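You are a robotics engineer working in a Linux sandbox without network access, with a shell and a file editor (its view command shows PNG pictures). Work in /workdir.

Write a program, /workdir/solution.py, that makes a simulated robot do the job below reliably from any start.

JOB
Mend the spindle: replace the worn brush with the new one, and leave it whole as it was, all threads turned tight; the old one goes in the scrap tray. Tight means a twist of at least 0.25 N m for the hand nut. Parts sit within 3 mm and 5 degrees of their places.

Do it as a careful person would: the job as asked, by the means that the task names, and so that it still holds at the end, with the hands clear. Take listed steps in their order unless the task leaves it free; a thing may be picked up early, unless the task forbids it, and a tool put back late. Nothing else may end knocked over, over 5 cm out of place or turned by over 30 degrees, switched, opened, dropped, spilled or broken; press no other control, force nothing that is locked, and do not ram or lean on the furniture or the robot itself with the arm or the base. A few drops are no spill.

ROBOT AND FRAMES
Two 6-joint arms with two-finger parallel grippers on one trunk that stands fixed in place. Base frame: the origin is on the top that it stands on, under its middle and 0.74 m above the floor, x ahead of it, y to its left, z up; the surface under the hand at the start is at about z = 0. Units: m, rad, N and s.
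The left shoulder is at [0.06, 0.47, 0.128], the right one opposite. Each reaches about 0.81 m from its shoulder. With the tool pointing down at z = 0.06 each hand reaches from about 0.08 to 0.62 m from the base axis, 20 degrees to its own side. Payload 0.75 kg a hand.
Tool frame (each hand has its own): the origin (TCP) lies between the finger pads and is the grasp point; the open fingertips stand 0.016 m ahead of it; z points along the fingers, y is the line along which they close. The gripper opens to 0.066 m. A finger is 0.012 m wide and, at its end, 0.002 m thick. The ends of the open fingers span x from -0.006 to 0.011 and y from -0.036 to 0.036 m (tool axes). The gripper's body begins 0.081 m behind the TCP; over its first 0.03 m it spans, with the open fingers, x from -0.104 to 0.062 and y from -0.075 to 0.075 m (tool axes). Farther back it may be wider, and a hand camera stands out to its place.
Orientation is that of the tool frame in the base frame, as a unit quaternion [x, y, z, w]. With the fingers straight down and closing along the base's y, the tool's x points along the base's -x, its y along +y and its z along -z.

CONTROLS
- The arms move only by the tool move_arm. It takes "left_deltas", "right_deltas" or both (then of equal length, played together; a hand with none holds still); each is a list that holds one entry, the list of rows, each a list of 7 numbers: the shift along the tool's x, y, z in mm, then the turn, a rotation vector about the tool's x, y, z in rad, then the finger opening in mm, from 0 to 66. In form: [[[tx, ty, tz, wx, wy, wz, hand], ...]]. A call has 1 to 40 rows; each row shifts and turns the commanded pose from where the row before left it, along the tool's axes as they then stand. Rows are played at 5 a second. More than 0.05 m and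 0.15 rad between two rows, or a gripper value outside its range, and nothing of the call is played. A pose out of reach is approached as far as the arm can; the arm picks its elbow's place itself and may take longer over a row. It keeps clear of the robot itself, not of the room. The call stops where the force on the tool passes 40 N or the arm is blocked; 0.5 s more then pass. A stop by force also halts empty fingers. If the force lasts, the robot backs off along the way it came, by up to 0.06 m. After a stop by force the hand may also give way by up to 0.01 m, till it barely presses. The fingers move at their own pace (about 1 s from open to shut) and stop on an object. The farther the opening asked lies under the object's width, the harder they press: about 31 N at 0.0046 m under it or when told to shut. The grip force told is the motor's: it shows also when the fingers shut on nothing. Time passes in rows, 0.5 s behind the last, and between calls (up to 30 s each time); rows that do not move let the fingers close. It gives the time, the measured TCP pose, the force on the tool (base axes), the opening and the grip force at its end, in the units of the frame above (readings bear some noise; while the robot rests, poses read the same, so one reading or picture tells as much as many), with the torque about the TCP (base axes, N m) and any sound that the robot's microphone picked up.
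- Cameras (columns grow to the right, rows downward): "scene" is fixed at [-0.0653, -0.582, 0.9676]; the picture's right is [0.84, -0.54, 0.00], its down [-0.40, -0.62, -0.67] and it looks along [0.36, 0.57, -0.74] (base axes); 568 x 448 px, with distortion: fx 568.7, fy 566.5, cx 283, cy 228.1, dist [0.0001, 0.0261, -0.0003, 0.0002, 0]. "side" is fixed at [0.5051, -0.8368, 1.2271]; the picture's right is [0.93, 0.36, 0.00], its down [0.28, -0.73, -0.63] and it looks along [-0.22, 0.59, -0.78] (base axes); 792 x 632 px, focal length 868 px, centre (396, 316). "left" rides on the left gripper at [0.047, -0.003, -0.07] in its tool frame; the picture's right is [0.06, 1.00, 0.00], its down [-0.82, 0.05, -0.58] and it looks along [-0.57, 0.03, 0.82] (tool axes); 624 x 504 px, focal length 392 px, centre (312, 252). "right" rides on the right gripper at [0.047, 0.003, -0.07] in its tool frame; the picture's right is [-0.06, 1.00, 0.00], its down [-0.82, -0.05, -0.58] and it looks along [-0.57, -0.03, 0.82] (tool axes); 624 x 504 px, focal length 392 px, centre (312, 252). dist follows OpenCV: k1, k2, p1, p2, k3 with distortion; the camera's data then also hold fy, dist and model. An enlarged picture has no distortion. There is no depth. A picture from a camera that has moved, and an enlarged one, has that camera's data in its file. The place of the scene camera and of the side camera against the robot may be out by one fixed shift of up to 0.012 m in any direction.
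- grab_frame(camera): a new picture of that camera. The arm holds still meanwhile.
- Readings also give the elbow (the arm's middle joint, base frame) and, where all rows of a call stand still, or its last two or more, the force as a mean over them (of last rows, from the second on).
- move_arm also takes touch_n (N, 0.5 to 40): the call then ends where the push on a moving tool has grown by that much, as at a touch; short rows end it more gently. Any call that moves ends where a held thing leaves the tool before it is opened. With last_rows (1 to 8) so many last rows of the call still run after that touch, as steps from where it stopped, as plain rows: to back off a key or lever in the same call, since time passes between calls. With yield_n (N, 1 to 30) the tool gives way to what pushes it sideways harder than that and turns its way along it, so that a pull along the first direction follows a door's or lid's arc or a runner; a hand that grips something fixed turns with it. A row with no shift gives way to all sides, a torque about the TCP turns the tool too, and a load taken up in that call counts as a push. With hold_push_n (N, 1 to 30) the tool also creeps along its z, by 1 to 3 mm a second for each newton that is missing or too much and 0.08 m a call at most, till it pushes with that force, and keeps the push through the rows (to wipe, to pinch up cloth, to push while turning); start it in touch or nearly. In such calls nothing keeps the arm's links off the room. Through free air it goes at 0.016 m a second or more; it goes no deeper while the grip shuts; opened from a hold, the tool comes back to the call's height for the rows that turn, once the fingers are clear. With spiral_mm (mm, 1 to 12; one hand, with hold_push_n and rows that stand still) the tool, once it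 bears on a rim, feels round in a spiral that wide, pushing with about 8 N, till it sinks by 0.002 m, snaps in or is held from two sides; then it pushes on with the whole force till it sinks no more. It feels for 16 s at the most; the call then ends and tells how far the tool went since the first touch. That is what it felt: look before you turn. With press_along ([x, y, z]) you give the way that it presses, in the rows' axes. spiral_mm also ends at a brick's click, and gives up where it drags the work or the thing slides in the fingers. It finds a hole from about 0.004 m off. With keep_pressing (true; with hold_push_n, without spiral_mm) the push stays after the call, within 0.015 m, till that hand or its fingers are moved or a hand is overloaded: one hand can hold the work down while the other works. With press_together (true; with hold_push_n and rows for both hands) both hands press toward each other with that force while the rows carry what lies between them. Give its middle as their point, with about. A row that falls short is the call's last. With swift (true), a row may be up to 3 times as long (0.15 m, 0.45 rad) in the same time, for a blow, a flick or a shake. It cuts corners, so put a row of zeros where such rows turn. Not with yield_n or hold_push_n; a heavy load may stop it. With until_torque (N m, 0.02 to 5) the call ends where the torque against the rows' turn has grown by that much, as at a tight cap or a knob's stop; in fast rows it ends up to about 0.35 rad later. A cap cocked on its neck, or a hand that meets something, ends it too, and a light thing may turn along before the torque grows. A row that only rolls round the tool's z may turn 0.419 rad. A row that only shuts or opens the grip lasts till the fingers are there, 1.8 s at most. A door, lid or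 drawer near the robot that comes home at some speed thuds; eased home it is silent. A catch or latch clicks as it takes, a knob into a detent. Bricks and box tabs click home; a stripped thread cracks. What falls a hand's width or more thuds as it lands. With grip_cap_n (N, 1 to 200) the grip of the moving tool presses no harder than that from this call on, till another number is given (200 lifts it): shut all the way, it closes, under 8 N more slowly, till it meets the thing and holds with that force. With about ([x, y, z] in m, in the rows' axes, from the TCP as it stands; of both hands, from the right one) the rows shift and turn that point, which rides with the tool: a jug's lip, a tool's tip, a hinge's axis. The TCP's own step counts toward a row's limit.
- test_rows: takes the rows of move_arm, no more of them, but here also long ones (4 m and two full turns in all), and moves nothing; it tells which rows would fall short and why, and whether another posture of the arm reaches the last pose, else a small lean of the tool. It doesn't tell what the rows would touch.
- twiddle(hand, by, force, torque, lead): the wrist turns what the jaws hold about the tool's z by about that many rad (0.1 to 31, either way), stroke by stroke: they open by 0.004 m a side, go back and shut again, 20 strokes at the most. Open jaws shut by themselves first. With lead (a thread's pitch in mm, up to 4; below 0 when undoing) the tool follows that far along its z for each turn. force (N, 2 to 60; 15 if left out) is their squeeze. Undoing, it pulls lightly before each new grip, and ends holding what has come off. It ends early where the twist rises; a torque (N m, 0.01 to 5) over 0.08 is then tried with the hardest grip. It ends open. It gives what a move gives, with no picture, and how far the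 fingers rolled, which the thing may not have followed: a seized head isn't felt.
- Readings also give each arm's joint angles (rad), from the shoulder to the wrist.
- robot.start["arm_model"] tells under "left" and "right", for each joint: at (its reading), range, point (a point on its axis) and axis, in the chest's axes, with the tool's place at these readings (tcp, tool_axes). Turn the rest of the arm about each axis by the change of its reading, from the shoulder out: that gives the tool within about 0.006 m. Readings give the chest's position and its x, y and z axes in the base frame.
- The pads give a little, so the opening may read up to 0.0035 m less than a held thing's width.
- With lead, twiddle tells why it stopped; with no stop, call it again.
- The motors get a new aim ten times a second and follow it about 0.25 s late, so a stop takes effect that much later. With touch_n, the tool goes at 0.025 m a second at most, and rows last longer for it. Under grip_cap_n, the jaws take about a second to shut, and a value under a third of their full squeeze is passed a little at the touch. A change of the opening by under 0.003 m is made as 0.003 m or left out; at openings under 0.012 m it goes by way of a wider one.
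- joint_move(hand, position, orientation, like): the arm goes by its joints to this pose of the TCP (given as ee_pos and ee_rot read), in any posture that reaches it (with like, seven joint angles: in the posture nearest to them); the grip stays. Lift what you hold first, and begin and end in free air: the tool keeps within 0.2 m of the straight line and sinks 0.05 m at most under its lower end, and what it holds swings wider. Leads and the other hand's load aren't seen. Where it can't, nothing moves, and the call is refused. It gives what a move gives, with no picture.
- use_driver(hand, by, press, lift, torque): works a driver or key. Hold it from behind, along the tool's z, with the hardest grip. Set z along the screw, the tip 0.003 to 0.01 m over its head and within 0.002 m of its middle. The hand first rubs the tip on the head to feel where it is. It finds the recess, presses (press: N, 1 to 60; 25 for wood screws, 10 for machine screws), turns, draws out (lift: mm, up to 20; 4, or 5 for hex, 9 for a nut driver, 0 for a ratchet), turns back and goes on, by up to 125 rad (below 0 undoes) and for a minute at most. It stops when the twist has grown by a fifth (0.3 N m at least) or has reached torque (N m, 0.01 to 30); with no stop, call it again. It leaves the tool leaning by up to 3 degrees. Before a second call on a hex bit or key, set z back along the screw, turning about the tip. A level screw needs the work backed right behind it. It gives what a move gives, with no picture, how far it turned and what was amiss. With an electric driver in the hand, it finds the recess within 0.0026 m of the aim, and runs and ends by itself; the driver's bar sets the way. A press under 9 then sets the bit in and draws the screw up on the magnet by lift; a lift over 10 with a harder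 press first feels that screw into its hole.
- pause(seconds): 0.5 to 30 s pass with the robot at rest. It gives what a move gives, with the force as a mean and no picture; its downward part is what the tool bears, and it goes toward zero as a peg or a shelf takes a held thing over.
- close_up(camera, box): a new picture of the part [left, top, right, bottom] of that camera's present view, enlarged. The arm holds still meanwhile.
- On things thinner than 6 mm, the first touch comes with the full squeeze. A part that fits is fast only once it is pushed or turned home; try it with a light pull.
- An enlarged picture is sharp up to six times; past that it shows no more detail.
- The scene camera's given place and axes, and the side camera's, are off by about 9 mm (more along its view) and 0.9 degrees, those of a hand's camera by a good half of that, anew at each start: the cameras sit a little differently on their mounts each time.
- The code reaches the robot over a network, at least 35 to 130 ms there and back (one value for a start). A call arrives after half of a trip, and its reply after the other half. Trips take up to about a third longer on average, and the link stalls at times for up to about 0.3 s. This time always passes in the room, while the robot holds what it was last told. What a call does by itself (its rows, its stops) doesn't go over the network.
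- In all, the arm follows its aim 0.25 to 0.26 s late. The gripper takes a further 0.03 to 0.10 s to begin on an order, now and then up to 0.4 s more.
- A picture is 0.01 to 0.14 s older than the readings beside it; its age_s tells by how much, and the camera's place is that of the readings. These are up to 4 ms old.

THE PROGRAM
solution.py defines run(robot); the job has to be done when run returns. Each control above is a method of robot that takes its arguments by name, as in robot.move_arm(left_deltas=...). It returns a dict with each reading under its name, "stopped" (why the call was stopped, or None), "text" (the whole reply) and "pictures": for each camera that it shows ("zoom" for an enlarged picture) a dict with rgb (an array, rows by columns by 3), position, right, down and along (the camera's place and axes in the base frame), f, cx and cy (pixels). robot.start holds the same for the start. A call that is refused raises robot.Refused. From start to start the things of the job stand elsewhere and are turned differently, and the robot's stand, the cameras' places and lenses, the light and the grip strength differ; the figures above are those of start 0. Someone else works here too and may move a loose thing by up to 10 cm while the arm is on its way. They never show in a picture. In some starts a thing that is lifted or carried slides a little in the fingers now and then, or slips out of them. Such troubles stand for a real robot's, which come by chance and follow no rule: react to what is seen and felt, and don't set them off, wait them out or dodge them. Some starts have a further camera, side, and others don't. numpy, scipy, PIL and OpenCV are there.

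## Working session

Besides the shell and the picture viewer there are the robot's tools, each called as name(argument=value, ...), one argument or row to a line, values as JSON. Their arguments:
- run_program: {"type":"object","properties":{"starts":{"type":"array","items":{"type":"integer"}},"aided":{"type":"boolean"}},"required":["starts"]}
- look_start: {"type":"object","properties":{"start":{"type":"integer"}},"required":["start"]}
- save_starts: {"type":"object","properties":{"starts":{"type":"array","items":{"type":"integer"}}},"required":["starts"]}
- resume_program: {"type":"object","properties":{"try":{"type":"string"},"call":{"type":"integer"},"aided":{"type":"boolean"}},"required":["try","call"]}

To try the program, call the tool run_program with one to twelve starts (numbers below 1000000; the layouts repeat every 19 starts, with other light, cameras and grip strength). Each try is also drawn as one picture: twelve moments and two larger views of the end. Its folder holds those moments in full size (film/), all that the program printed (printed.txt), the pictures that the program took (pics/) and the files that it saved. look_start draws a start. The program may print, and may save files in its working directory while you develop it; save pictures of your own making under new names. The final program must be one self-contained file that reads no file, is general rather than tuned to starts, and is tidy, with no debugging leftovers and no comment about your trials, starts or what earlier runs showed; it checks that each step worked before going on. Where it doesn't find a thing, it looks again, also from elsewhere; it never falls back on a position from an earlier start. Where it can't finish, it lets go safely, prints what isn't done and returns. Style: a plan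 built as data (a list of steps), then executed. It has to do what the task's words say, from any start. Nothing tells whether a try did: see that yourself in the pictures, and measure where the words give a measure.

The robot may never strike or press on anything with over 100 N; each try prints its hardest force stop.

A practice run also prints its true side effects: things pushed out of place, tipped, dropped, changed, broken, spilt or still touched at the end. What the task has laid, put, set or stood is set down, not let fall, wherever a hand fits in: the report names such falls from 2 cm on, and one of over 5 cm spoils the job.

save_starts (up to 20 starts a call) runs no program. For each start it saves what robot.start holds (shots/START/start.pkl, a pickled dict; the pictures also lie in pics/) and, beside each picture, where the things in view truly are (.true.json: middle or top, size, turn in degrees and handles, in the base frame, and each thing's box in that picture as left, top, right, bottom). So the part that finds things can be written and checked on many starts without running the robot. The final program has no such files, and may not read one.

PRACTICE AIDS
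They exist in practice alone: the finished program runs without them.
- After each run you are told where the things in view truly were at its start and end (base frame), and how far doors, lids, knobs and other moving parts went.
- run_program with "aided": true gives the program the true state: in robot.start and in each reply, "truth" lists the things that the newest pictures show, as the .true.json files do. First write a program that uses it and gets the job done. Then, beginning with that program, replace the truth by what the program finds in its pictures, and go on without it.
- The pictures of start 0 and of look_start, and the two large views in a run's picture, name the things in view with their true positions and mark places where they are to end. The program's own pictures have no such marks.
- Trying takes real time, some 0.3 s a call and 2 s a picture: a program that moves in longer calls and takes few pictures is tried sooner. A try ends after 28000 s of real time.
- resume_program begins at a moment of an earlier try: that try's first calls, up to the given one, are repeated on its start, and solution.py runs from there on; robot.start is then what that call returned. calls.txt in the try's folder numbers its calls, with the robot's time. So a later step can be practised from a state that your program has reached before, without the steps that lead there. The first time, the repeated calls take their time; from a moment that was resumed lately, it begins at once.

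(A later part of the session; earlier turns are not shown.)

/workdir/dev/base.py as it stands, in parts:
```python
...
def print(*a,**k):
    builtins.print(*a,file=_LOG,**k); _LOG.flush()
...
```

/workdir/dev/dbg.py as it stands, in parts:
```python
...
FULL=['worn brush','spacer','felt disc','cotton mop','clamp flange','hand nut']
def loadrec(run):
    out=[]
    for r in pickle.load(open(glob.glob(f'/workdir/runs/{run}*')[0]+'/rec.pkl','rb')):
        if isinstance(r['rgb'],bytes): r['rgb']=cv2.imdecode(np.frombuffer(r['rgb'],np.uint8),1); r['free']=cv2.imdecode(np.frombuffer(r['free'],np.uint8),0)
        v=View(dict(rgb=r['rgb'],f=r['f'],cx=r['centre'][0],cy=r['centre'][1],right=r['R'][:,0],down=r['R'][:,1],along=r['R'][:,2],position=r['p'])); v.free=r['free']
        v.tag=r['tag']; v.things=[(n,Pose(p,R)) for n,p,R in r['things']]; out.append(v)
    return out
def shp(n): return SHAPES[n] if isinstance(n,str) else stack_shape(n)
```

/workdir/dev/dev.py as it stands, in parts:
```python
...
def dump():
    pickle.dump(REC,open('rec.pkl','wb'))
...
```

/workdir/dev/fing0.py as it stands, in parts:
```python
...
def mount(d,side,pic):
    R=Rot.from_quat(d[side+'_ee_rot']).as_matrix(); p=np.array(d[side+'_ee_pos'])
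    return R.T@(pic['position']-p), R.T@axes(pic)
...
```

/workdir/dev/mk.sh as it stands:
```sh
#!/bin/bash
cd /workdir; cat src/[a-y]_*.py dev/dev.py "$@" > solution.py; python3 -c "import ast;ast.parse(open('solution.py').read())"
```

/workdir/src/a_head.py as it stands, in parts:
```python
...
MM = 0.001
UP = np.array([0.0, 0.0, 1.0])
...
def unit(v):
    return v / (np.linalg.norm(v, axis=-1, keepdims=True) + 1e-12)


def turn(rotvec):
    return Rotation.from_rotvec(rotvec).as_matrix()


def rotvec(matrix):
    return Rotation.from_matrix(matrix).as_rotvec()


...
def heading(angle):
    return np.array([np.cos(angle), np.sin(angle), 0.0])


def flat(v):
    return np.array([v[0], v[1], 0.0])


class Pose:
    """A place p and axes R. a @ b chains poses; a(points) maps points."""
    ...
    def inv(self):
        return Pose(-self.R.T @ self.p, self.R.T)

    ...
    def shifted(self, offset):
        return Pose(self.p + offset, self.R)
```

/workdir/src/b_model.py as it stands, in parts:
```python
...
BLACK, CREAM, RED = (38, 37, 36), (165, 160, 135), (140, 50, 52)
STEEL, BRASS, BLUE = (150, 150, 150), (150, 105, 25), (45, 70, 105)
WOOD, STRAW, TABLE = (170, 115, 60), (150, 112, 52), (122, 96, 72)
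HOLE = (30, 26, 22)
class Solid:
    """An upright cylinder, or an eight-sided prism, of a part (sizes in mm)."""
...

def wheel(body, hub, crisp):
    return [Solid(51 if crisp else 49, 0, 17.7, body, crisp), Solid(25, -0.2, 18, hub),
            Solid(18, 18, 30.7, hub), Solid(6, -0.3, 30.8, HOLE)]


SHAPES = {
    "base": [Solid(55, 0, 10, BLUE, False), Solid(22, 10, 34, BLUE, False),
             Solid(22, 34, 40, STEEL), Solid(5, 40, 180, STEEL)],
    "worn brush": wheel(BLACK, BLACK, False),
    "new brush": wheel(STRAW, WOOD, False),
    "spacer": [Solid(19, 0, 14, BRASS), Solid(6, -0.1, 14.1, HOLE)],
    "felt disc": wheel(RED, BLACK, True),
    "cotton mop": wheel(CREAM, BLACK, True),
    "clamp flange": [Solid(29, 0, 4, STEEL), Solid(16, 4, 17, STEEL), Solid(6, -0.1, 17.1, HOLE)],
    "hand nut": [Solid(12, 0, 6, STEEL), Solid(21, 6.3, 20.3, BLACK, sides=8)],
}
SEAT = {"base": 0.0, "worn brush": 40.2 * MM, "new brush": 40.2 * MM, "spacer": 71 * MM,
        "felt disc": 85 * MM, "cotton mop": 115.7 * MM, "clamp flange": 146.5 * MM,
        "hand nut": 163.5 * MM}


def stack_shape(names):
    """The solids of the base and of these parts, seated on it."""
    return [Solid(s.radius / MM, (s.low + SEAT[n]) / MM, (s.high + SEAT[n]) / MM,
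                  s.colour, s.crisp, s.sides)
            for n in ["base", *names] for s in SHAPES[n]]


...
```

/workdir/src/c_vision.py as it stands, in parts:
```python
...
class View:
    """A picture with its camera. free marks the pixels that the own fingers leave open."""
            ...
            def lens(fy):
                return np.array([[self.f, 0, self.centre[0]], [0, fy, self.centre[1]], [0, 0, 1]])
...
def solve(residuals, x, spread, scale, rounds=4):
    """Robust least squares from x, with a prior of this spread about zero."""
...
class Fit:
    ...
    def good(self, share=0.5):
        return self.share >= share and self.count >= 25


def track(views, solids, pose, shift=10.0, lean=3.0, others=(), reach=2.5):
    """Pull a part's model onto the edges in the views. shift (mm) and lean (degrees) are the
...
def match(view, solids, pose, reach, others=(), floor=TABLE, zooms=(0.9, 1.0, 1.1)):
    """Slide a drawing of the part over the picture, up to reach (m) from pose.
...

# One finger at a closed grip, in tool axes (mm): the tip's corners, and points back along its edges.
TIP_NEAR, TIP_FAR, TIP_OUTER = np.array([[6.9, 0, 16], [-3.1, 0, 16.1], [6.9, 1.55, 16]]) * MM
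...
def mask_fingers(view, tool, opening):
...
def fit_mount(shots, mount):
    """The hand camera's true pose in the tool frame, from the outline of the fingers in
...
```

```bash
cd /workdir && python3 - <<'EOF'
import re
s=open('src/b_model.py').read()
a=s.index('def wheel('); b=s.index('def stack_shape')
s=s[:a]+'''def wheel(body, hub, crisp):
    return [Solid(51 if crisp else 49, 0, 17.7, body, crisp), Solid(25.3, -0.1, 17.9, hub),
            Solid(18.1, 17.9, 30.5, hub), Solid(6.2, -0.2, 30.6, HOLE)]


SHAPES = {
    "base": [Solid(55, 0, 10, BLUE, False), Solid(22, 10, 34, BLUE, False),
             Solid(22, 34, 40, STEEL), Solid(5.8, 40, 180, STEEL)],
    "worn brush": wheel(BLACK, BLACK, False),
    "new brush": wheel(STRAW, WOOD, False),
    "spacer": [Solid(19.2, 0, 14.1, BRASS), Solid(6.2, -0.1, 14.2, HOLE)],
    "felt disc": wheel(RED, BLACK, True),
    "cotton mop": wheel(CREAM, BLACK, True),
    "clamp flange": [Solid(28.5, 0, 4, STEEL), Solid(15.7, 4, 16.9, STEEL), Solid(6.2, -0.1, 17, HOLE)],
    "hand nut": [Solid(11.7, 0, 5.9, STEEL), Solid(20.6, 5.9, 20.5, BLACK, sides=8)],
}
SEAT = {"base": 0.0, "worn brush": 40.2 * MM, "new brush": 40.2 * MM, "spacer": 70.8 * MM,
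        "felt disc": 85 * MM, "cotton mop": 115.5 * MM, "clamp flange": 146 * MM,
        "hand nut": 162.9 * MM}


'''+s[b:]
open('src/b_model.py','w').write(s)
EOF
cat > src/d_arm.py <<'EOF'


# ---------------------------------------------------------------- the arms

OPEN = 66.0
DOWNWARD = np.diag([-1.0, 1.0, -1.0])


class Trouble(Exception):
    """A step did not work."""


def aim(yaw, tilt):
    """Tool axes that point down, tilted by tilt toward the heading yaw."""
    return turn(UP * yaw) @ turn([0, -tilt, 0]) @ DOWNWARD


class Chain:
    """The six joints of an arm, as its model tells them."""

    def __init__(self, model, chest):
        self.live = [k for k, axis in enumerate(model["axis"]) if any(axis)]
        self.at, self.limits, points, axes = (np.array(model[key], float)[self.live]
                                              for key in ("at", "range", "point", "axis"))
        self.points, self.axes = points + chest, unit(axes)
        self.end = Pose(chest + model["tcp"], turn(rotvec(np.transpose(model["tool_axes"]))))

    def frames(self, joints):
        """The tool's pose, and each joint's point and axis."""
        pose, points, axes = Pose(), [], []
        for point, axis, R in zip(self.points, self.axes, turn(self.axes * (joints - self.at)[:, None])):
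            points.append(pose(point))
            axes.append(pose.R @ axis)
            pose = pose @ Pose(point - R @ point, R)
        return pose @ self.end, np.array(points), np.array(axes)

    def reach(self, goal, joints, rounds=6):
        """The joints near these that bring the tool to goal, and by how much (m) they miss it."""
        for _ in range(rounds):
            tool, points, axes = self.frames(joints)
            miss = np.r_[goal.p - tool.p, 0.2 * rotvec(goal.R @ tool.R.T)]
            if np.linalg.norm(miss) < 0.5 * MM:
                break
            J = np.c_[np.cross(axes, tool.p - points), 0.2 * axes].T
            step = np.linalg.solve(J.T @ J + 1e-4 * np.eye(6), J.T @ miss)
            joints = np.clip(joints + step / max(1, 2 * np.abs(step).max()), *self.limits.T)
        return joints, np.linalg.norm(miss)

    def leverage(self, joints):
        """How the tool shifts and turns (its own axes) with each of the arm's errors: six joint
        offsets and three sags (degrees), then a shift (mm) and a turn (degrees) of the tool."""
        tool, points, axes = self.frames(joints)
        moved = np.cross(axes, tool.p - points)
        J = np.c_[moved @ tool.R, axes @ tool.R].T * np.radians(1)
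        bent = [1, 2, 4]
        return np.c_[J, J[:, bent] * -moved[bent, 2] / 0.3, np.diag([MM] * 3 + [np.radians(1)] * 3)]


ERROR_SPREAD = [1, 1, 1, 2.5, 2.5, 2.5, 0.7, 0.7, 0.7, 3, 2, 3, 0.7, 0.7, 0.7]


class Sighting:
    """An upright thing as a hand saw it, kept so that it can be placed anew with better errors."""

    def __init__(self, arm, fit, height):
        self.read, self.leverage = arm.read_tool, arm.chain.leverage(arm.joints)
        self.seen, self.height = arm.tool.inv @ fit.pose, height
        away = np.linalg.norm(fit.pose(UP * height) - arm.camera.p)
        self.spread = np.r_[np.hypot(fit.spread[:3], 0.3 + 4 * away), np.hypot(fit.spread[[4, 3]], 0.4)]

    def pose(self, errors):
        twist = self.leverage @ errors
        return self.read @ Pose(twist[:3], turn(twist[3:])) @ self.seen

    def place(self, errors):
        return self.pose(errors)(UP * self.height) - UP * self.height

    def misfit(self, errors, place):
        pose = self.pose(errors)
        shift = pose(UP * self.height) - UP * self.height - place
        return np.r_[shift / MM, np.degrees(pose.axis[:2])] / self.spread


class Arm:
    """One arm with its camera. It learns its own errors from what it sees, and its poses
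    are corrected for them."""

    def __init__(self, robot, side):
        self.robot, self.side, self.fingers = robot, side, OPEN
        self.chain = Chain(robot.start["arm_model"][side], np.array(robot.start["chest position"]))
        self.shoulder = self.chain.points[1]
        self.errors, self.spindle = np.zeros(len(ERROR_SPREAD)), None
        self.spindle_sightings, self.table_sightings = [], []
        self.read(robot.start)
        self.lens = robot.start["pictures"][side]
        self.told_mount = self.read_tool.inv @ View(self.lens).pose
        self.mount, self.mount_share = fit_mount([(self.lens, self.opening)], self.told_mount)

    def read(self, reply):
        def get(name):
            return reply[f"{self.side}_{name}"]
        self.read_tool = Pose(get("ee_pos"), Rotation.from_quat(get("ee_rot")).as_matrix())
        self.force = np.array(reply.get(f"{self.side}_mean force", get("ft_force")))
        self.torque, self.opening = np.array(get("wrist_torque")), get("opening")
        self.joints = np.array(get("joint angles"))[self.chain.live]
        self.reply = reply
        return reply

    def correction(self, joints):
        twist = self.chain.leverage(joints) @ self.errors
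        return Pose(twist[:3], turn(twist[3:]))

    @property
    def tool(self):
        return self.read_tool @ self.correction(self.joints)

    @property
    def camera(self):
        return self.tool @ self.mount

    def learn(self):
        """Fit the arm's errors and the spindle's place to all that this hand has seen upright."""
        def residuals(x):
            place = self.spindle + np.r_[x[-2:], 0] * MM
            return np.concatenate([s.misfit(x[:-2], place) for s in self.spindle_sightings]
                                  + [s.misfit(x[:-2], 0)[2:] for s in self.table_sightings])

        x, _ = solve(residuals, np.r_[self.errors, 0, 0], ERROR_SPREAD + [100, 100], 4.0, 3)
        self.errors, self.spindle = x[:-2], self.spindle + np.r_[x[-2:], 0] * MM

    def bearing(self, point):
        return np.arctan2(point[1] - self.shoulder[1], point[0] - self.shoulder[0])

    def distance(self, point):
        return np.linalg.norm(flat(point - self.shoulder))

    def point(self, bearing, distance, height):
        return flat(self.shoulder) + distance * heading(bearing) + UP * height

    def look(self, point=None, radius=0.0):
        """A picture from the hand camera, enlarged about point if one is given."""
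        size, f = np.array(self.lens["rgb"].shape[1::-1]), self.lens["f"]
        local = UP if point is None else self.camera.inv(point)
        half = size / size[1] * max(f * radius / abs(local[2]), size[1] / 12)
        if point is None or half[1] > 0.45 * size[1]:
            picture = self.robot.grab_frame(camera=self.side)["pictures"][self.side]
        else:
            centre = np.array([self.lens["cx"], self.lens["cy"]]) + f * local[:2] / abs(local[2])
            centre = np.clip(centre, half, size - half)
            box = [int(v) for v in np.round(np.r_[centre - half, centre + half])]
            picture = self.robot.close_up(camera=self.side, box=box)["pictures"]["zoom"]
        view = View(picture)
        self.read_tool = view.pose @ self.told_mount.inv
        view.pose = self.camera
        mask_fingers(view, self.tool, self.opening)
        return view

    def path(self, start, goal, stride):
        """Poses from start to goal that swing round the shoulder, as the arm does."""
        sweep = self.bearing(goal.p) - self.bearing(start.p)

        def about(angle):
            return Pose(self.shoulder, turn(UP * angle)) @ Pose(-self.shoulder)

        near = about(-sweep) @ goal
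        twist = rotvec(start.R.T @ near.R)
        length = np.hypot(np.linalg.norm(near.p - start.p),
                          sweep * max(self.distance(start.p), self.distance(goal.p)))
        count = int(max(1, np.ceil(length / stride), np.ceil((np.linalg.norm(twist) + abs(sweep)) / 0.12)))
        return [about(u * sweep) @ Pose(start.p + u * (near.p - start.p), start.R @ turn(u * twist))
                for u in np.arange(1, count + 1) / count]

    def trace(self, goals, stride):
        """For each pose on the way through the goals: what the motors are to read there,
        the joints, and by how much the arm falls short."""
        poses, joints, steps = [self.tool], self.joints, []
        for goal in goals:
            poses += self.path(poses[-1], goal, stride)
        for pose in poses[1:]:
            joints, miss = self.chain.reach(pose @ self.correction(joints).inv, joints)
            steps.append((pose @ self.correction(joints).inv, joints, miss))
        return steps

    def rows(self, goals, stride):
        poses = [self.read_tool] + [step[0] for step in self.trace(goals, stride)]
        steps = [a.inv @ b for a, b in zip(poses, poses[1:])]
        return [[*(s.p / MM), *rotvec(s.R), self.fingers] for s in steps]

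    def still(self, count):
        return [[0, 0, 0, 0, 0, 0, self.fingers]] * count

    def play(self, rows, **options):
        """Play the rows; gives the reason if the call was stopped."""
        for first in range(0, len(rows), 40):
            chunk = [[float(v) for v in row] for row in rows[first:first + 40]]
            reply = self.read(self.robot.move_arm(**{f"{self.side}_deltas": [chunk]}, **options))
            if reply["stopped"]:
                return reply["stopped"]
        return None

    def move(self, *goals, stride=0.03, **options):
        return self.play(self.rows(goals, stride), **options)

    def miss(self, goal):
        error = self.tool.inv @ goal
        return np.linalg.norm(error.p), np.linalg.norm(rotvec(error.R))

    def settle(self, goal, within=1.0 * MM, tries=4):
        """Correct for the joints' sag and friction till the tool is at goal."""
        for _ in range(tries):
            distance, angle = self.miss(goal)
            if distance < within and angle < 9 * within:
                break
            self.move(goal)
        return self.miss(goal)[0]

    def grip(self, opening, **options):
        self.fingers = float(opening)
        return self.play(self.still(1), **options)
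EOF
cat > dev/lay.py <<'EOF'
exec(open('/workdir/dev/dbg.py').read())
def things(s):
    T={}
    for f in glob.glob(f'/workdir/shots/{s}/pics/*.true.json'):
        d=json.load(open(f))
        for t in (d if isinstance(d,list) else d.get('things',d)):
            if 'centre' in t: T[t['name']]=t
    return T
class Rob:
    def __init__(s,n): s.start=pickle.load(open(f'/workdir/shots/{n}/start.pkl','rb'))
if __name__=='__main__':
  rb=Rob(3); R=Arm(rb,'right'); L=Arm(rb,'left')
  for s in range(19):
    T=things(s); S=flat(T['cotton mop']['centre']); B=flat(T['new brush']['centre']); Y=flat(T['scrap tray']['centre']); F=T['leaflet']
    print(s,'S',S[:2],'dL %.2f dR %.2f'%(L.distance(S),R.distance(S)),'| B',B[:2],'dR %.2f b %d dS %.2f'%(R.distance(B),np.degrees(R.bearing(B)),np.linalg.norm(B-S)),'| T',Y[:2],'dR %.2f b %d'%(R.distance(Y),np.degrees(R.bearing(Y))),'| F',np.array(F['centre'][:2]),F['yaw'])
  for z in (0.035,0.075,0.23):
    for d in (0.2,0.25,0.28,0.31,0.35,0.45,0.55,0.6,0.65,0.7,0.74):
        g=Pose(R.point(1.2,d,z),aim(1.2,0.87)); st=R.trace([Pose(R.point(1.2,max(d,.35),0.3),g.R),g],0.03); print(z,d,st[-1][1],'%.1f'%(st[-1][2]*1000))
EOF
python3 dev/lay.py
```

```text
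Traceback (most recent call last):
  File "/workdir/dev/lay.py", line 14, in <module>
    T=things(s); S=flat(T['cotton mop']['centre']); B=flat(T['new brush']['centre']); Y=flat(T['scrap tray']['centre']); F=T['leaflet']
                                                                                             ~^^^^^^^^^^^^^^
KeyError: 'scrap tray'
```

```bash
cd /workdir && sed -i "s/S=flat(T\['cotton mop'\]\['centre'\]); B=flat(T\['new brush'\]\['centre'\]); Y=flat(T\['scrap tray'\]\['centre'\]); F=T\['leaflet'\]/N=dict(centre=[np.nan]*3,yaw=0); S,B,Y=(flat(T.get(k,N)['centre']) for k in ('cotton mop','new brush','scrap tray')); F=T.get('leaflet',N)/; s/b %d/b %.0f/g" dev/lay.py && python3 dev/lay.py
```

```text
0 S [0.28 0.2 ] dL 0.35 dR 0.71 | B [ 0.18 -0.15] dR 0.34 b 70 dS 0.36 | T [nan nan] dR nan b nan | F [0.55 0.35] -78.0
1 S [0.23 0.15] dL 0.36 dR 0.64 | B [ 0.12 -0.07] dR 0.40 b 81 dS 0.25 | T [ 0.39 -0.23] dR 0.41 b 37 | F [0.49 0.31] -71.0
2 S [0.23 0.2 ] dL 0.32 dR 0.69 | B [0.33 0.06] dR 0.59 b 63 dS 0.17 | T [ 0.39 -0.17] dR 0.44 b 42 | F [0.6  0.11] -88.0
3 S [0.28 0.15] dL 0.39 dR 0.66 | B [ 0.28 -0.19] dR 0.36 b 51 dS 0.34 | T [ 0.32 -0.01] dR 0.52 b 61 | F [0.59 0.16] -96.0
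4 S [0.23 0.2 ] dL 0.32 dR 0.69 | B [ 0.31 -0.22] dR 0.35 b 46 dS 0.42 | T [ 0.26 -0.01] dR 0.50 b 67 | F [0.54 0.09] -102.0
5 S [0.28 0.2 ] dL 0.35 dR 0.71 | B [0.21 0.07] dR 0.56 b 74 dS 0.14 | T [ 0.25 -0.22] dR 0.32 b 53 | F [0.59 0.33] -108.0
6 S [0.28 0.15] dL 0.39 dR 0.66 | B [ 0.26 -0.01] dR 0.50 b 67 dS 0.17 | T [ 0.31 -0.21] dR 0.36 b 47 | F [0.5  0.28] -83.0
7 S [0.28 0.1 ] dL 0.43 dR 0.61 | B [ 0.32 -0.26] dR 0.33 b 39 dS 0.36 | T [ 0.23 -0.07] dR 0.43 b 66 | F [ 0.54 -0.01] -103.0
8 S [0.28 0.15] dL 0.39 dR 0.66 | B [0.24 0.02] dR 0.53 b 69 dS 0.13 | T [ 0.44 -0.23] dR 0.45 b 33 | F [0.56 0.12] -95.0
9 S [0.28 0.15] dL 0.39 dR 0.66 | B [ 0.23 -0.05] dR 0.46 b 67 dS 0.20 | T [ 0.32 -0.27] dR 0.33 b 39 | F [0.51 0.17] -108.0
10 S [0.18 0.15] dL 0.34 dR 0.63 | B [ 0.21 -0.02] dR 0.48 b 71 dS 0.17 | T [ 0.14 -0.26] dR 0.23 b 69 | F [0.51 0.25] -86.0
11 S [0.28 0.2 ] dL 0.35 dR 0.71 | B [ 0.26 -0.03] dR 0.48 b 66 dS 0.23 | T [nan nan] dR nan b nan | F [0.51 0.17] -78.0
12 S [0.28 0.1 ] dL 0.43 dR 0.61 | B [ 0.35 -0.01] dR 0.54 b 58 dS 0.13 | T [ 0.2 -0.2] dR 0.30 b 62 | F [0.58 0.04] -90.0
13 S [0.28 0.15] dL 0.39 dR 0.66 | B [ 0.09 -0.16] dR 0.31 b 85 dS 0.37 | T [ 0.44 -0.23] dR 0.45 b 33 | F [0.58 0.1 ] -95.0
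14 S [0.28 0.15] dL 0.39 dR 0.66 | B [ 0.2  -0.06] dR 0.43 b 71 dS 0.23 | T [ 0.44 -0.23] dR 0.45 b 33 | F [0.52 0.12] -90.0
15 S [0.23 0.1 ] dL 0.41 dR 0.59 | B [0.32 0.03] dR 0.56 b 63 dS 0.11 | T [ 0.39 -0.28] dR 0.38 b 31 | F [0.49 0.23] -88.0
16 S [0.28 0.15] dL 0.39 dR 0.66 | B [ 0.19 -0.1 ] dR 0.39 b 71 dS 0.26 | T [ 0.44 -0.23] dR 0.45 b 33 | F [0.51 0.12] -80.0
17 S [0.28 0.15] dL 0.39 dR 0.66 | B [0.21 0.01] dR 0.50 b 72 dS 0.16 | T [ 0.24 -0.19] dR 0.33 b 57 | F [0.53 0.11] -107.0
18 S [0.28 0.15] dL 0.39 dR 0.66 | B [ 0.21 -0.09] dR 0.41 b 68 dS 0.25 | T [ 0.44 -0.23] dR 0.45 b 33 | F [0.51 0.18] -76.0
0.035 0.2 [ 1.2  -0.65  3.11 -0.   -0.22 -0.  ] 19.2
0.035 0.25 [ 1.2  -0.32  2.99 -0.   -0.4  -0.  ] 0.1
0.035 0.28 [ 1.2  -0.21  2.9  -0.   -0.42 -0.  ] 0.0
0.035 0.31 [ 1.2  -0.11  2.8  -0.   -0.41 -0.  ] 0.0
0.035 0.35 [ 1.2  -0.01  2.66  0.   -0.38 -0.  ] 0.0
0.035 0.45 [ 1.2   0.22  2.3   0.   -0.25 -0.  ] 0.0
0.035 0.55 [ 1.2   0.44  1.9  -0.   -0.07 -0.  ] 0.0
0.035 0.6 [ 1.2   0.57  1.67 -0.    0.04 -0.  ] 0.0
0.035 0.65 [ 1.2   0.71  1.4  -0.    0.16 -0.  ] 0.0
0.035 0.7 [ 1.2   1.22  0.03  0.    1.98 -0.  ] 234.6
0.035 0.74 [ 1.2   1.08  0.68 -0.    0.52 -0.  ] 0.0
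0.075 0.2 [ 1.2  -1.    3.04  0.    0.23 -0.  ] 0.2
0.075 0.25 [ 1.2  -0.61  2.93  0.   -0.05 -0.  ] 0.0
0.075 0.28 [ 1.2  -0.45  2.84  0.   -0.12 -0.  ] 0.0
0.075 0.31 [ 1.2  -0.32  2.75  0.   -0.16 -0.  ] 0.0
0.075 0.35 [ 1.2  -0.18  2.63  0.   -0.17 -0.  ] 0.0
0.075 0.45 [ 1.2   0.1   2.28  0.   -0.11 -0.  ] 0.0
0.075 0.55 [ 1.2   0.36  1.88 -0.    0.04 -0.  ] 0.0
0.075 0.6 [ 1.2   0.49  1.64 -0.    0.14 -0.  ] 0.0
0.075 0.65 [ 1.2   0.64  1.38 -0.    0.26 -0.  ] 0.0
0.075 0.7 [ 1.2   1.22  0.03  0.    1.93 -0.  ] 218.4
0.075 0.74 [ 1.2   1.04  0.62 -0.    0.61 -0.  ] 0.0
0.23 0.2 [ 1.2  -1.14  2.54  0.    0.88 -0.  ] 0.0
0.23 0.25 [ 1.2  -0.92  2.49  0.    0.71 -0.  ] 0.0
0.23 0.28 [ 1.2  -0.79  2.44  0.    0.63 -0.  ] 0.0
0.23 0.31 [ 1.2  -0.67  2.38  0.    0.56 -0.  ] 0.4
0.23 0.35 [ 1.2  -0.52  2.29  0.    0.5  -0.  ] 0.0
0.23 0.45 [ 1.2  -0.17  2.    0.    0.45 -0.  ] 0.0
0.23 0.55 [ 1.2   0.15  1.62 -0.    0.51 -0.  ] 0.0
0.23 0.6 [ 1.2   0.31  1.38 -0.    0.58 -0.  ] 0.0
0.23 0.65 [ 1.2   0.51  1.08  0.    0.69 -0.  ] 0.0
0.23 0.7 [ 1.2   1.22  0.03  0.    1.65 -0.  ] 208.3
0.23 0.74 [ 1.2   0.81  0.59  0.    0.85 -0.  ] 24.5
```

```bash
cd /workdir && python3 - <<'EOF'
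import pickle,numpy as np
np.set_printoptions(precision=3, suppress=True, linewidth=200)
for s in (3,11,14,17):
    D=pickle.load(open(f'tmp/007_start{s}.pkl','rb'))
    for x in D['data']:
        if abs(x['q'][5])<0.36: print(s,x['side'],x['key'],x['q'][[0,1,3,4,5,6]])
EOF
```

```text
3 left (0.1, 0, 0.15, 0.87) [ 0.977 -0.667  2.653 -0.021  0.288  0.016]
3 left (0.1, 0, 0.1, 0.87) [ 0.97  -0.511  2.772  0.03   0.016 -0.028]
3 left (0.1, 0, 0.15, 0.87) [ 0.965 -0.665  2.658  0.     0.278  0.005]
3 right (0.1, 0, 0.15, 0.87) [ 1.232  0.253  1.749 -0.016  0.271  0.012]
3 right (0.1, 0, 0.1, 0.87) [ 1.232  0.335  1.82   0.012  0.119 -0.012]
3 right (0.1, 0, 0.15, 0.87) [ 1.229  0.255  1.742 -0.017  0.279  0.016]
11 left (0.1, 0, 0.1, 0.87) [ 0.887 -0.733  2.873  0.     0.136 -0.005]
11 right (0.1, 0, 0.15, 0.87) [ 1.251  0.396  1.525 -0.01   0.349  0.012]
11 right (0.1, 0, 0.1, 0.87) [ 1.255  0.466  1.597 -0.009  0.206  0.005]
14 left (0.1, 0, 0.15, 0.87) [ 0.967 -0.665  2.656  0.     0.278  0.   ]
14 left (0.1, 0, 0.1, 0.87) [ 0.97  -0.515  2.779 -0.033  0.014  0.028]
14 left (0.1, 0, 0.15, 0.87) [ 0.97  -0.668  2.655  0.002  0.29   0.002]
14 right (0.1, 0, 0.15, 0.87) [ 1.225  0.255  1.752  0.002  0.264 -0.007]
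14 right (0.1, 0, 0.1, 0.87) [ 1.23   0.333  1.817 -0.038  0.12   0.037]
14 right (0.1, 0, 0.15, 0.87) [ 1.23   0.255  1.751 -0.007  0.267  0.003]
17 left (0.1, 0, 0.15, 0.87) [ 0.974 -0.663  2.658 -0.044  0.279  0.049]
17 left (0.1, 0, 0.1, 0.87) [ 0.97  -0.517  2.772 -0.003  0.017  0.   ]
17 left (0.1, 0, 0.15, 0.87) [ 0.976 -0.665  2.653 -0.033  0.288  0.04 ]
17 right (0.1, 0, 0.15, 0.87) [ 1.232  0.25   1.754 -0.007  0.262  0.007]
17 right (0.1, 0, 0.1, 0.87) [ 1.222  0.335  1.812  0.059  0.131 -0.07 ]
17 right (0.1, 0, 0.15, 0.87) [ 1.227  0.251  1.747  0.017  0.276 -0.023]
```

```bash
cd /workdir && cat > dev/kin2.py <<'EOF'
exec(open('/workdir/dev/dbg.py').read())
sol=stack_shape(FULL)
class A: pass
for s in (3,11,14,17):
    D=pickle.load(open(f'tmp/007_start{s}.pkl','rb')); vs=loadrec(f'007_start{s}'+('' if s>9 else ''))
    for side in ('left','right'):
        a=A(); a.chain=Chain(D['model'][side],np.array([0,0,0.128])); SS=[]; sh=[]
        for x,v in zip(D['data'],vs):
            if x['side']!=side or x['share']<0.45: continue
            f=track([v],sol,Pose(x['op'],x['oR']),50,20,reach=2.5); f=track([v],sol,f.pose,50,20,reach=1.5); sh.append((x['share'],f.share))
            a.read_tool=a.tool=Pose(x['p'],x['R']); a.joints=x['q'][a.chain.live]; a.camera=v.pose
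            SS.append(Sighting(a,f,0.15))
        pickle.dump([vars(k) | dict(read=vars(k.read),seen=vars(k.seen)) for k in SS],open(f'tmp/si_{s}_{side}.pkl','wb'))
        for name,sp in (('all',ERROR_SPREAD),('noshift',ERROR_SPREAD[:9]+[.3,.3,.3,1,1,1])):
            res=lambda x:np.concatenate([k.misfit(x[:-2],D['S']+np.r_[x[-2:],0]*MM) for k in SS])
            x,d=solve(res,np.zeros(17),sp+[100,100],4.,5)
            r=res(x).reshape(-1,5)*np.array([k.spread for k in SS])
            print(s,side,name,np.mean(sh,0),'rms',np.sqrt((r**2).mean(0)),x)
EOF
python3 dev/kin2.py
```

```text
3 left all [0.66 0.88] rms [1.36 0.96 0.69 0.12 0.1 ] [ 0.15  0.02  0.4  -2.75  3.13 -2.61 -0.06  0.12 -0.6  -1.07 -0.07  1.74  1.5   0.42  0.2  -6.96  3.98]
3 left noshift [0.66 0.88] rms [1.26 1.03 0.75 0.13 0.12] [ 0.26  0.28  0.67 -2.81  3.1  -2.45 -0.11 -0.09 -0.76  0.   -0.    0.1   1.6   0.32  0.39 -8.07  4.54]
3 right all [0.67 0.84] rms [0.3  0.62 0.53 0.04 0.06] [ 0.01  0.06 -0.25 -0.28  0.58 -2.47  0.03  0.35  0.01  0.23  0.01  0.7  -0.11 -0.01 -0.19 -4.41 -0.33]
3 right noshift [0.67 0.84] rms [0.31 0.62 0.55 0.04 0.07] [ 0.    0.12 -0.24 -0.28  0.65 -2.32  0.02  0.34 -0.01  0.    0.    0.01 -0.15 -0.1  -0.37 -4.58 -0.71]
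11 left all [0.62 0.8 ] rms [0.39 0.43 0.47 0.07 0.06] [ 0.   -0.24 -0.02 -0.04 -1.55 -0.45  0.07  0.11  0.06 -0.81 -0.    2.69 -0.18  0.03  0.04  5.81 -0.77]
11 left noshift [0.62 0.8 ] rms [0.47 0.51 0.56 0.12 0.16] [ 0.01  0.08  0.59 -0.03 -1.39 -0.42 -0.03 -0.31 -0.09  0.   -0.    0.16 -0.19 -0.36  0.07  4.46  0.83]
11 right all [0.68 0.85] rms [0.19 0.5  0.6  0.04 0.06] [ 0.04  0.43 -0.33 -2.87  0.23 -0.9   0.1   0.06 -0.03  1.06 -0.    1.06  0.04 -0.19 -0.07  6.9  -5.04]
11 right noshift [0.68 0.85] rms [0.18 0.52 0.62 0.04 0.07] [ 0.05  0.52 -0.33 -2.87  0.49 -0.83  0.1   0.04 -0.05  0.01 -0.    0.02  0.05 -0.49 -0.13  6.67 -5.46]
14 left all [0.66 0.86] rms [0.27 0.29 0.36 0.03 0.07] [ 0.01 -0.14  0.2   3.34 -0.69 -1.92 -0.11  0.13 -0.06  0.63 -0.05  2.74  0.18 -0.2   0.15 -5.2  -6.63]
14 left noshift [0.66 0.86] rms [0.32 0.36 0.47 0.1  0.17] [-0.1   0.3   0.51  3.33  0.03 -1.78 -0.16 -0.2  -0.28  0.03 -0.    0.16  0.19 -1.1   0.28 -5.44 -4.8 ]
14 right all [0.69 0.89] rms [0.22 0.5  0.57 0.06 0.06] [ 0.04  0.   -0.22 -1.93 -0.17 -3.18  0.06  0.2  -0.09 -0.59 -0.02  0.63 -0.23  0.11 -0.25  7.34 -5.82]
14 right noshift [0.69 0.89] rms [0.21 0.49 0.6  0.05 0.06] [ 0.04  0.03 -0.22 -1.93 -0.25 -3.    0.06  0.19 -0.11 -0.01 -0.    0.01 -0.31  0.18 -0.48  7.01 -6.29]
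17 left all [0.67 0.89] rms [0.33 0.32 0.42 0.05 0.04] [ 0.01 -0.1   0.11  1.86  0.34 -2.61  0.1   0.14 -0.16 -0.52 -0.03  2.8  -0.87  0.1   0.2  -4.63 -3.55]
17 left noshift [0.67 0.89] rms [0.39 0.44 0.56 0.1  0.14] [-0.07  0.38  0.49  1.89  0.71 -2.41  0.   -0.23 -0.36  0.01 -0.    0.17 -0.92 -0.45  0.39 -5.08 -1.81]
17 right all [0.67 0.88] rms [0.61 0.43 0.49 0.11 0.04] [ 0.    0.23 -0.19  1.49 -3.   -2.27  0.12  0.26 -0.18  0.75  0.01  1.23  0.59 -0.3  -0.18  1.99  1.95]
17 right noshift [0.67 0.88] rms [0.58 0.46 0.52 0.1  0.04] [-0.01  0.3  -0.17  1.54 -2.71 -2.04  0.12  0.24 -0.21  0.01  0.    0.02  0.78 -0.63 -0.33  2.02  0.91]
```

```bash
cd /workdir && python3 - <<'EOF'
s=open('src/d_arm.py').read()
a=s.index('    def reach(self, goal, joints, rounds=6):'); b=s.index('ERROR_SPREAD =')
s=s[:a]+'''
def leverage(tool, points, axes):
    """How a tool shifts and turns (its own axes) with each of the arm's errors: six joint offsets
    and three sags (degrees), a shift of the tool (mm), and a turn of its camera (degrees)."""
    moved = np.cross(axes, tool.p - points)
    J = np.c_[moved @ tool.R, axes @ tool.R].T * np.radians(1)
    bent = [1, 2, 4]
    return np.c_[J, J[:, bent] * -moved[bent, 2] / 0.3, np.diag([MM] * 3 + [np.radians(1)] * 3)]


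def corrected(read, levers, errors):
    twist = levers[:, :len(errors)] @ errors
    return read @ Pose(twist[:3], turn(twist[3:]))


'''+s[b:]
s=s.replace("ERROR_SPREAD = [1, 1, 1, 2.5, 2.5, 2.5, 0.7, 0.7, 0.7, 3, 2, 3, 0.7, 0.7, 0.7]","ERROR_SPREAD = [0.5, 0.6, 0.6, 2.5, 2.5, 2.5, 0.4, 0.4, 0.4, 1.5, 1.5, 2, 0.8, 0.8, 0.8]")
s=s.replace('''        self.read, self.leverage = arm.read_tool, arm.chain.leverage(arm.joints)
        self.seen, self.height = arm.tool.inv @ fit.pose, height''','''        self.read, self.levers, self.height = arm.read_tool, arm.levers, height
        self.seen = corrected(self.read, self.levers, arm.errors).inv @ fit.pose''')
s=s.replace("np.hypot(fit.spread[[4, 3]], 0.4)]","np.hypot(fit.spread[[4, 3]], 0.2)]")
s=s.replace('''        twist = self.leverage @ errors
        return self.read @ Pose(twist[:3], turn(twist[3:])) @ self.seen''','''        return corrected(self.read, self.levers, errors) @ self.seen''')
a=s.index('        self.reply = reply\n'); b=s.index('    def learn(self):')
s=s[:a]+'''        self.levers, self.reply = leverage(*self.chain.frames(self.joints)), reply
        return reply

    @property
    def tool(self):
        return corrected(self.read_tool, self.levers, self.errors[:-3])

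    @property
    def camera(self):
        return corrected(self.read_tool, self.levers, self.errors) @ self.mount

'''+s[b:]
s=s.replace("mask_fingers(view, self.tool, self.opening)","mask_fingers(view, view.pose @ self.mount.inv, self.opening)")
a=s.index('    def trace(self'); b=s.index('    def still(self')
s=s[:a]+'''    def reach(self, goal, joints, anchor):
        """The joints that bring the tool to goal, and the pose that is then read. The forearm
        stays unrolled; where the wrist is straight, the tool's heading gives way for that."""
        weight = np.array([1, 1, 1, 0.2, 0.2, 0.003, 0.02])
        low, high = self.chain.limits.T + [[0, 0, 0.25, 0, 0, 0], [0] * 6]
        for _ in range(10):
            read, points, axes = self.chain.frames(joints)
            tool = corrected(anchor @ read, leverage(read, points, axes), self.errors[:-3])
            miss = weight * np.r_[goal.p - tool.p, rotvec(goal.R @ tool.R.T), -joints[3]]
            J = weight[:, None] * np.c_[np.cross(axes, tool.p - points), axes, np.eye(6)[3]].T
            step = np.linalg.solve(J.T @ J + 1e-6 * np.eye(6), J.T @ miss)
            if np.abs(step).max() < 3e-4:
                break
            joints = np.clip(joints + step / max(1, 4 * np.abs(step).max()), low, high)
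        if np.linalg.norm(miss[:5]) > 8 * MM:
            raise Trouble(f"the {self.side} hand can't reach {np.round(goal.p, 2)}")
        return joints, anchor @ read

    def rows(self, goals, stride):
        poses, joints, last, rows = [self.tool], self.joints, self.read_tool, []
        anchor = last @ self.chain.frames(joints)[0].inv
        for goal in goals:
            poses += self.path(poses[-1], goal, stride)
        for pose in poses[1:]:
            joints, read = self.reach(pose, joints, anchor)
            step, last = last.inv @ read, read
            parts = int(1 + max(np.linalg.norm(step.p) / 0.048, np.linalg.norm(rotvec(step.R)) / 0.145))
            rows += [[*(step.p / MM / parts), *(rotvec(step.R) / parts), self.fingers]] * parts
        return rows

'''+s[b:]
a=s.index('    def miss(self'); b=s.index('    def grip(self')
s=s[:a]+'''    def miss(self, goal):
        """How far (m) the tool is from goal, with its lean counted in and its heading left out."""
        tool = self.tool
        return np.linalg.norm(np.r_[goal.p - tool.p, 0.05 * rotvec(goal.R @ tool.R.T)[:2]])

    def settle(self, goal, within=1.0 * MM, tries=4):
        """Correct for the joints' sag and friction till the tool is at goal."""
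        for _ in range(tries):
            if self.miss(goal) < within:
                break
            self.move(goal)

'''+s[b:]
open('src/d_arm.py','w').write(s)
s=open('src/c_vision.py').read()
a=s.index('# One finger at a closed grip')
s=s[:a]+'''def locate(view, solids, guess, reach, others=(), floor=None):
    """The pose of a part that stands upright within reach (m) of guess."""
    if reach <= 5 * MM:
        fit = track([view], solids, guess, 5, 2, others, 2.5)
        fit = track([view], solids, fit.pose, 20, 10, others, 1.5)
        if fit.good(0.6):
            return fit
    pose, _ = match(view, solids, guess, max(reach, 0.02), others, floor)
    pose, _ = match(view, solids, pose, 0.01, others, floor, (0.95, 1.0, 1.05))
    for _ in range(2):
        fit = track([view], solids, pose, 20, 5, others, 5)
        pose = fit.pose
        if fit.good(0.65):
            break
    return track([view], solids, pose, 50, 20, others, 1.5)


'''+s[a:]
open('src/c_vision.py','w').write(s)
EOF
cat > dev/dev.py <<'EOF'

import builtins, pickle, sys, os, traceback
np.set_printoptions(precision=2, suppress=True, linewidth=200)
_LOG=open('log.txt','w'); REC=[]; CLOCK=[0]; ARMS={}; TRUTH={}
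def log(*a):
    builtins.print(*a,file=_LOG); _LOG.flush()
def tru(r,name):
    for t in r.get('truth',[]):
        if t['name']==name and 'centre' in t: return t
def extra(r): return ' | '.join(l for l in r['text'].split('\n') if not l.startswith(('left','right','chest','clock')))
def show(A,tag=''):
    p=A.tool.p*1000
    if A.spindle is not None and np.linalg.norm(flat(A.tool.p-A.spindle))<0.03: p=p-A.spindle*1000; tag+='@S'
    log(f"  {A.side[0].upper()} {tag:22s} t={A.reply['clock']:.0f} p={np.round(p,1)} F={np.round(A.force,0)} Tz={A.torque[2]:.2f} o={A.opening*1000:.1f} q={A.joints[3:]} {A.reply['stopped'] or ''}")
def rec(tag,view,things=()):
    REC.append(dict(tag=tag,rgb=cv2.imencode('.jpg',view.rgb,[1,96])[1].tobytes(),f=view.f,centre=view.centre,p=view.pose.p,R=view.pose.R,free=cv2.imencode('.png',view.free)[1].tobytes(),things=[([(s.radius/MM,s.low/MM,s.high/MM,s.colour,s.crisp,s.sides) for s in (shp(n))],p.p,p.R) for n,p in things]))
    return len(REC)-1
def shp(n): return SHAPES[n] if isinstance(n,str) else stack_shape(n) if (not n or isinstance(n[0],str)) else n
def dump():
    pickle.dump(REC,open('rec.pkl','wb'))
def caller(skip=('play','move','settle','grip','wrapped','locate','w_play','w_locate','w_track')):
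    f=sys._getframe(2); via=[]
    while f.f_code.co_name in skip or f.f_code.co_name.startswith('<'):
        if f.f_code.co_name in('settle','grip'): via.append(f.f_code.co_name)
        f=f.f_back
    return ' '.join([f.f_code.co_name]+via)
FULL=['worn brush','spacer','felt disc','cotton mop','clamp flange','hand nut']
_play=Arm.play
def w_play(self,rows,**o):
    ARMS[self.side]=self; r=_play(self,rows,**o); show(self,caller()); CLOCK[0]+=1
    if any(k in o for k in('spiral_mm','until_torque','hold_push_n')) or 'sound' in self.reply['text'] or 'heard' in self.reply['text']: log('      ',extra(self.reply)[:300])
    return r
Arm.play=w_play
_locate=locate; _track=track; _depth=[0]
def note(view,solids,fit,guess,others,tag):
    i=rec(tag+' %.2f'%fit.share,view,[(solids,fit.pose),*others])
    log(f"  #{i} {tag} share={fit.share:.2f} n={fit.count} p={np.round(fit.pose.p*1000,1)} d={np.round((fit.pose.p-guess.p)*1000,1)} lean={np.degrees(fit.pose.axis[:2])} sp={np.round(fit.spread[:5],1)}")
def w_locate(view,solids,guess,reach,others=(),floor=None):
    _depth[0]+=1
    try: fit=_locate(view,solids,guess,reach,others,floor)
    finally: _depth[0]-=1
    note(view,solids,fit,guess,others,caller()); return fit
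def w_track(views,solids,pose,shift=10.0,lean=3.0,others=(),reach=2.5):
    fit=_track(views,solids,pose,shift,lean,others,reach)
    if not _depth[0]: note(views[0],solids,fit,pose,others,caller())
    return fit
locate=w_locate; track=w_track
EOF
python3 - <<'EOF'
s=open('/workdir/dev/dbg.py').read()
s=s.replace("def shp(n): return SHAPES[n] if isinstance(n,str) else stack_shape(n)","def shp(n): return SHAPES[n] if isinstance(n,str) else stack_shape(n) if (not n or isinstance(n[0],str)) else [Solid(*s) for s in n]")
open('/workdir/dev/dbg.py','w').write(s)
EOF
cat > src/e_job.py <<'EOF'


# ---------------------------------------------------------------- the job

STACK = ["worn brush", "spacer", "felt disc", "cotton mop", "clamp flange", "hand nut"]
NUT = "hand nut"
SLANT = np.radians(52)
CARRY = 0.205
PITCH = 1.75 * MM
STROKE = 7 * np.pi / 4

# For each part: the height on it that the fingertips reach down to, and its width there.
HOLDS = {name: (tips * MM, width * MM) for name, tips, width in [
    ("hand nut", 4, 38), ("clamp flange", 6, 31.4), ("cotton mop", 20, 36.2), ("felt disc", 20, 36.2),
    ("spacer", 2.5, 38.4), ("worn brush", 20, 36.2), ("new brush", 20, 36.2)]}


def height_of(name):
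    return max(s.high for s in SHAPES[name])


def radius_of(name):
    return max(s.radius for s in SHAPES[name])


def grip_pose(name, place, yaw, tilt):
    """The tool's pose for holding a part whose underside is at place."""
    R = aim(yaw, tilt)
    ahead = 4 * MM if tilt else 0.0 if name == NUT else -2 * MM
    return Pose(place + UP * (HOLDS[name][0] - (R @ TIP_NEAR)[2]) - ahead * heading(yaw), R)
EOF
cat > dev/e6.py <<'EOF'
def sight(A,names,reach=0.004,yaw=0):
    g=Pose(A.spindle,turn(UP*yaw)); v=A.look(g(UP*0.14),0.075+reach); f=locate(v,stack_shape(names),g,reach)
    if f.good():
        A.spindle_sightings.append(Sighting(A,f,0.14)); A.learn(); log('   err',A.errors,A.spindle*1000)
    return f
def roll(A,angle,rise=0.0,**o):
    n=int(np.ceil(abs(angle)/0.41)); return A.play([[0,0,-rise/MM/n,0,0,-angle/n,A.fingers]]*n,**o)
def run(robot):
  try:
    L=Arm(robot,'left'); R=Arm(robot,'right')
    for A,b in ((L,-1.05),(R,1.05)): A.move(Pose(A.point(b,0.2,0.33),aim(b,0)))
    rec('L',L.look()); rec('R',R.look()); rec('scene',View(robot.grab_frame(camera='scene')['pictures']['scene']))
    L.move(Pose(L.point(0.8,0.2,0.33),aim(0.8,-0.2))); rec('Lout',L.look())
    S=flat(tru(robot.start,'hand nut')['centre']); L.spindle=S.copy(); y=L.bearing(S); u=heading(y)
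    for b,z,t,r,k in ((0.06,0.29,0,0.03,0),(0.10,0.2,SLANT,0.015,0),(0.10,0.13,SLANT,0.008,0),(0.03,0.24,0,0.008,0),(0,0.235,0,0.005,-1.4),(0,0.235,0,0.005,-2.75)):
        L.move(Pose(L.spindle-b*u+UP*z,aim(y+k,t))); f=sight(L,FULL,r)
    ny=np.arctan2(f.pose.R[1,0],f.pose.R[0,0]); log('nut yaw',np.degrees(ny))
    yaw=y-2.75; yaw+=(ny+np.pi/8-yaw+np.pi/8)%(np.pi/4)-np.pi/8
    g=grip_pose(NUT,L.spindle+UP*SEAT[NUT],yaw,0); L.grip(58); L.move(g.shifted(UP*0.03)); L.move(g.shifted(UP*0.008)); L.move(g); L.settle(g)
    for k in range(10):
        L.grip(0); z0=L.tool.p[2]
        if k==0:
            for i in range(6): roll(L,0.06)
            roll(L,STROKE-0.36,PITCH*7/8)
        else: roll(L,STROKE,PITCH*7/8)
        v=L.look(L.tool.p,0.035); rec(f'stroke{k}',v)
        if k>=5:
            z1=L.tool.p[2]; L.play([[0,0,-5,0,0,0,0]]*2); log('PULL',k,(L.tool.p[2]-z1)*1000)
            if L.tool.p[2]-z1>0.005:
                L.play([[0,0,-5,0,0,0,0]]*2); log('PULL2',k,(L.tool.p[2]-z1)*1000)
                if L.tool.p[2]-z1>0.013: break
                L.play([[0,0,5,0,0,0,0]]*2)
            L.play([[0,0,5,0,0,0,0]]*2)
        L.grip(52); roll(L,-STROKE)
    L.move(L.tool.shifted(UP*0.02)); rec('off',L.look(L.tool.p,0.05))
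    R.spindle=S.copy(); y=R.bearing(S); u=heading(y)
    R.move(Pose(S-0.2*u+UP*0.25,aim(y,SLANT)),Pose(S-0.13*u+UP*0.18,aim(y,SLANT))); sight(R,FULL[:-1],0.03); rec('tip',R.look(R.spindle+UP*0.19,0.035))
  finally:
    dump(); pickle.dump({A.side:(A.errors,A.spindle,A.spindle_sightings and [(vars(k.read),k.levers,k.height,vars(k.seen),k.spread) for k in A.spindle_sightings]) for A in (L,R)},open('cal.pkl','wb'))
EOF
dev/mk.sh dev/e6.py
```

```text
(no output)
```

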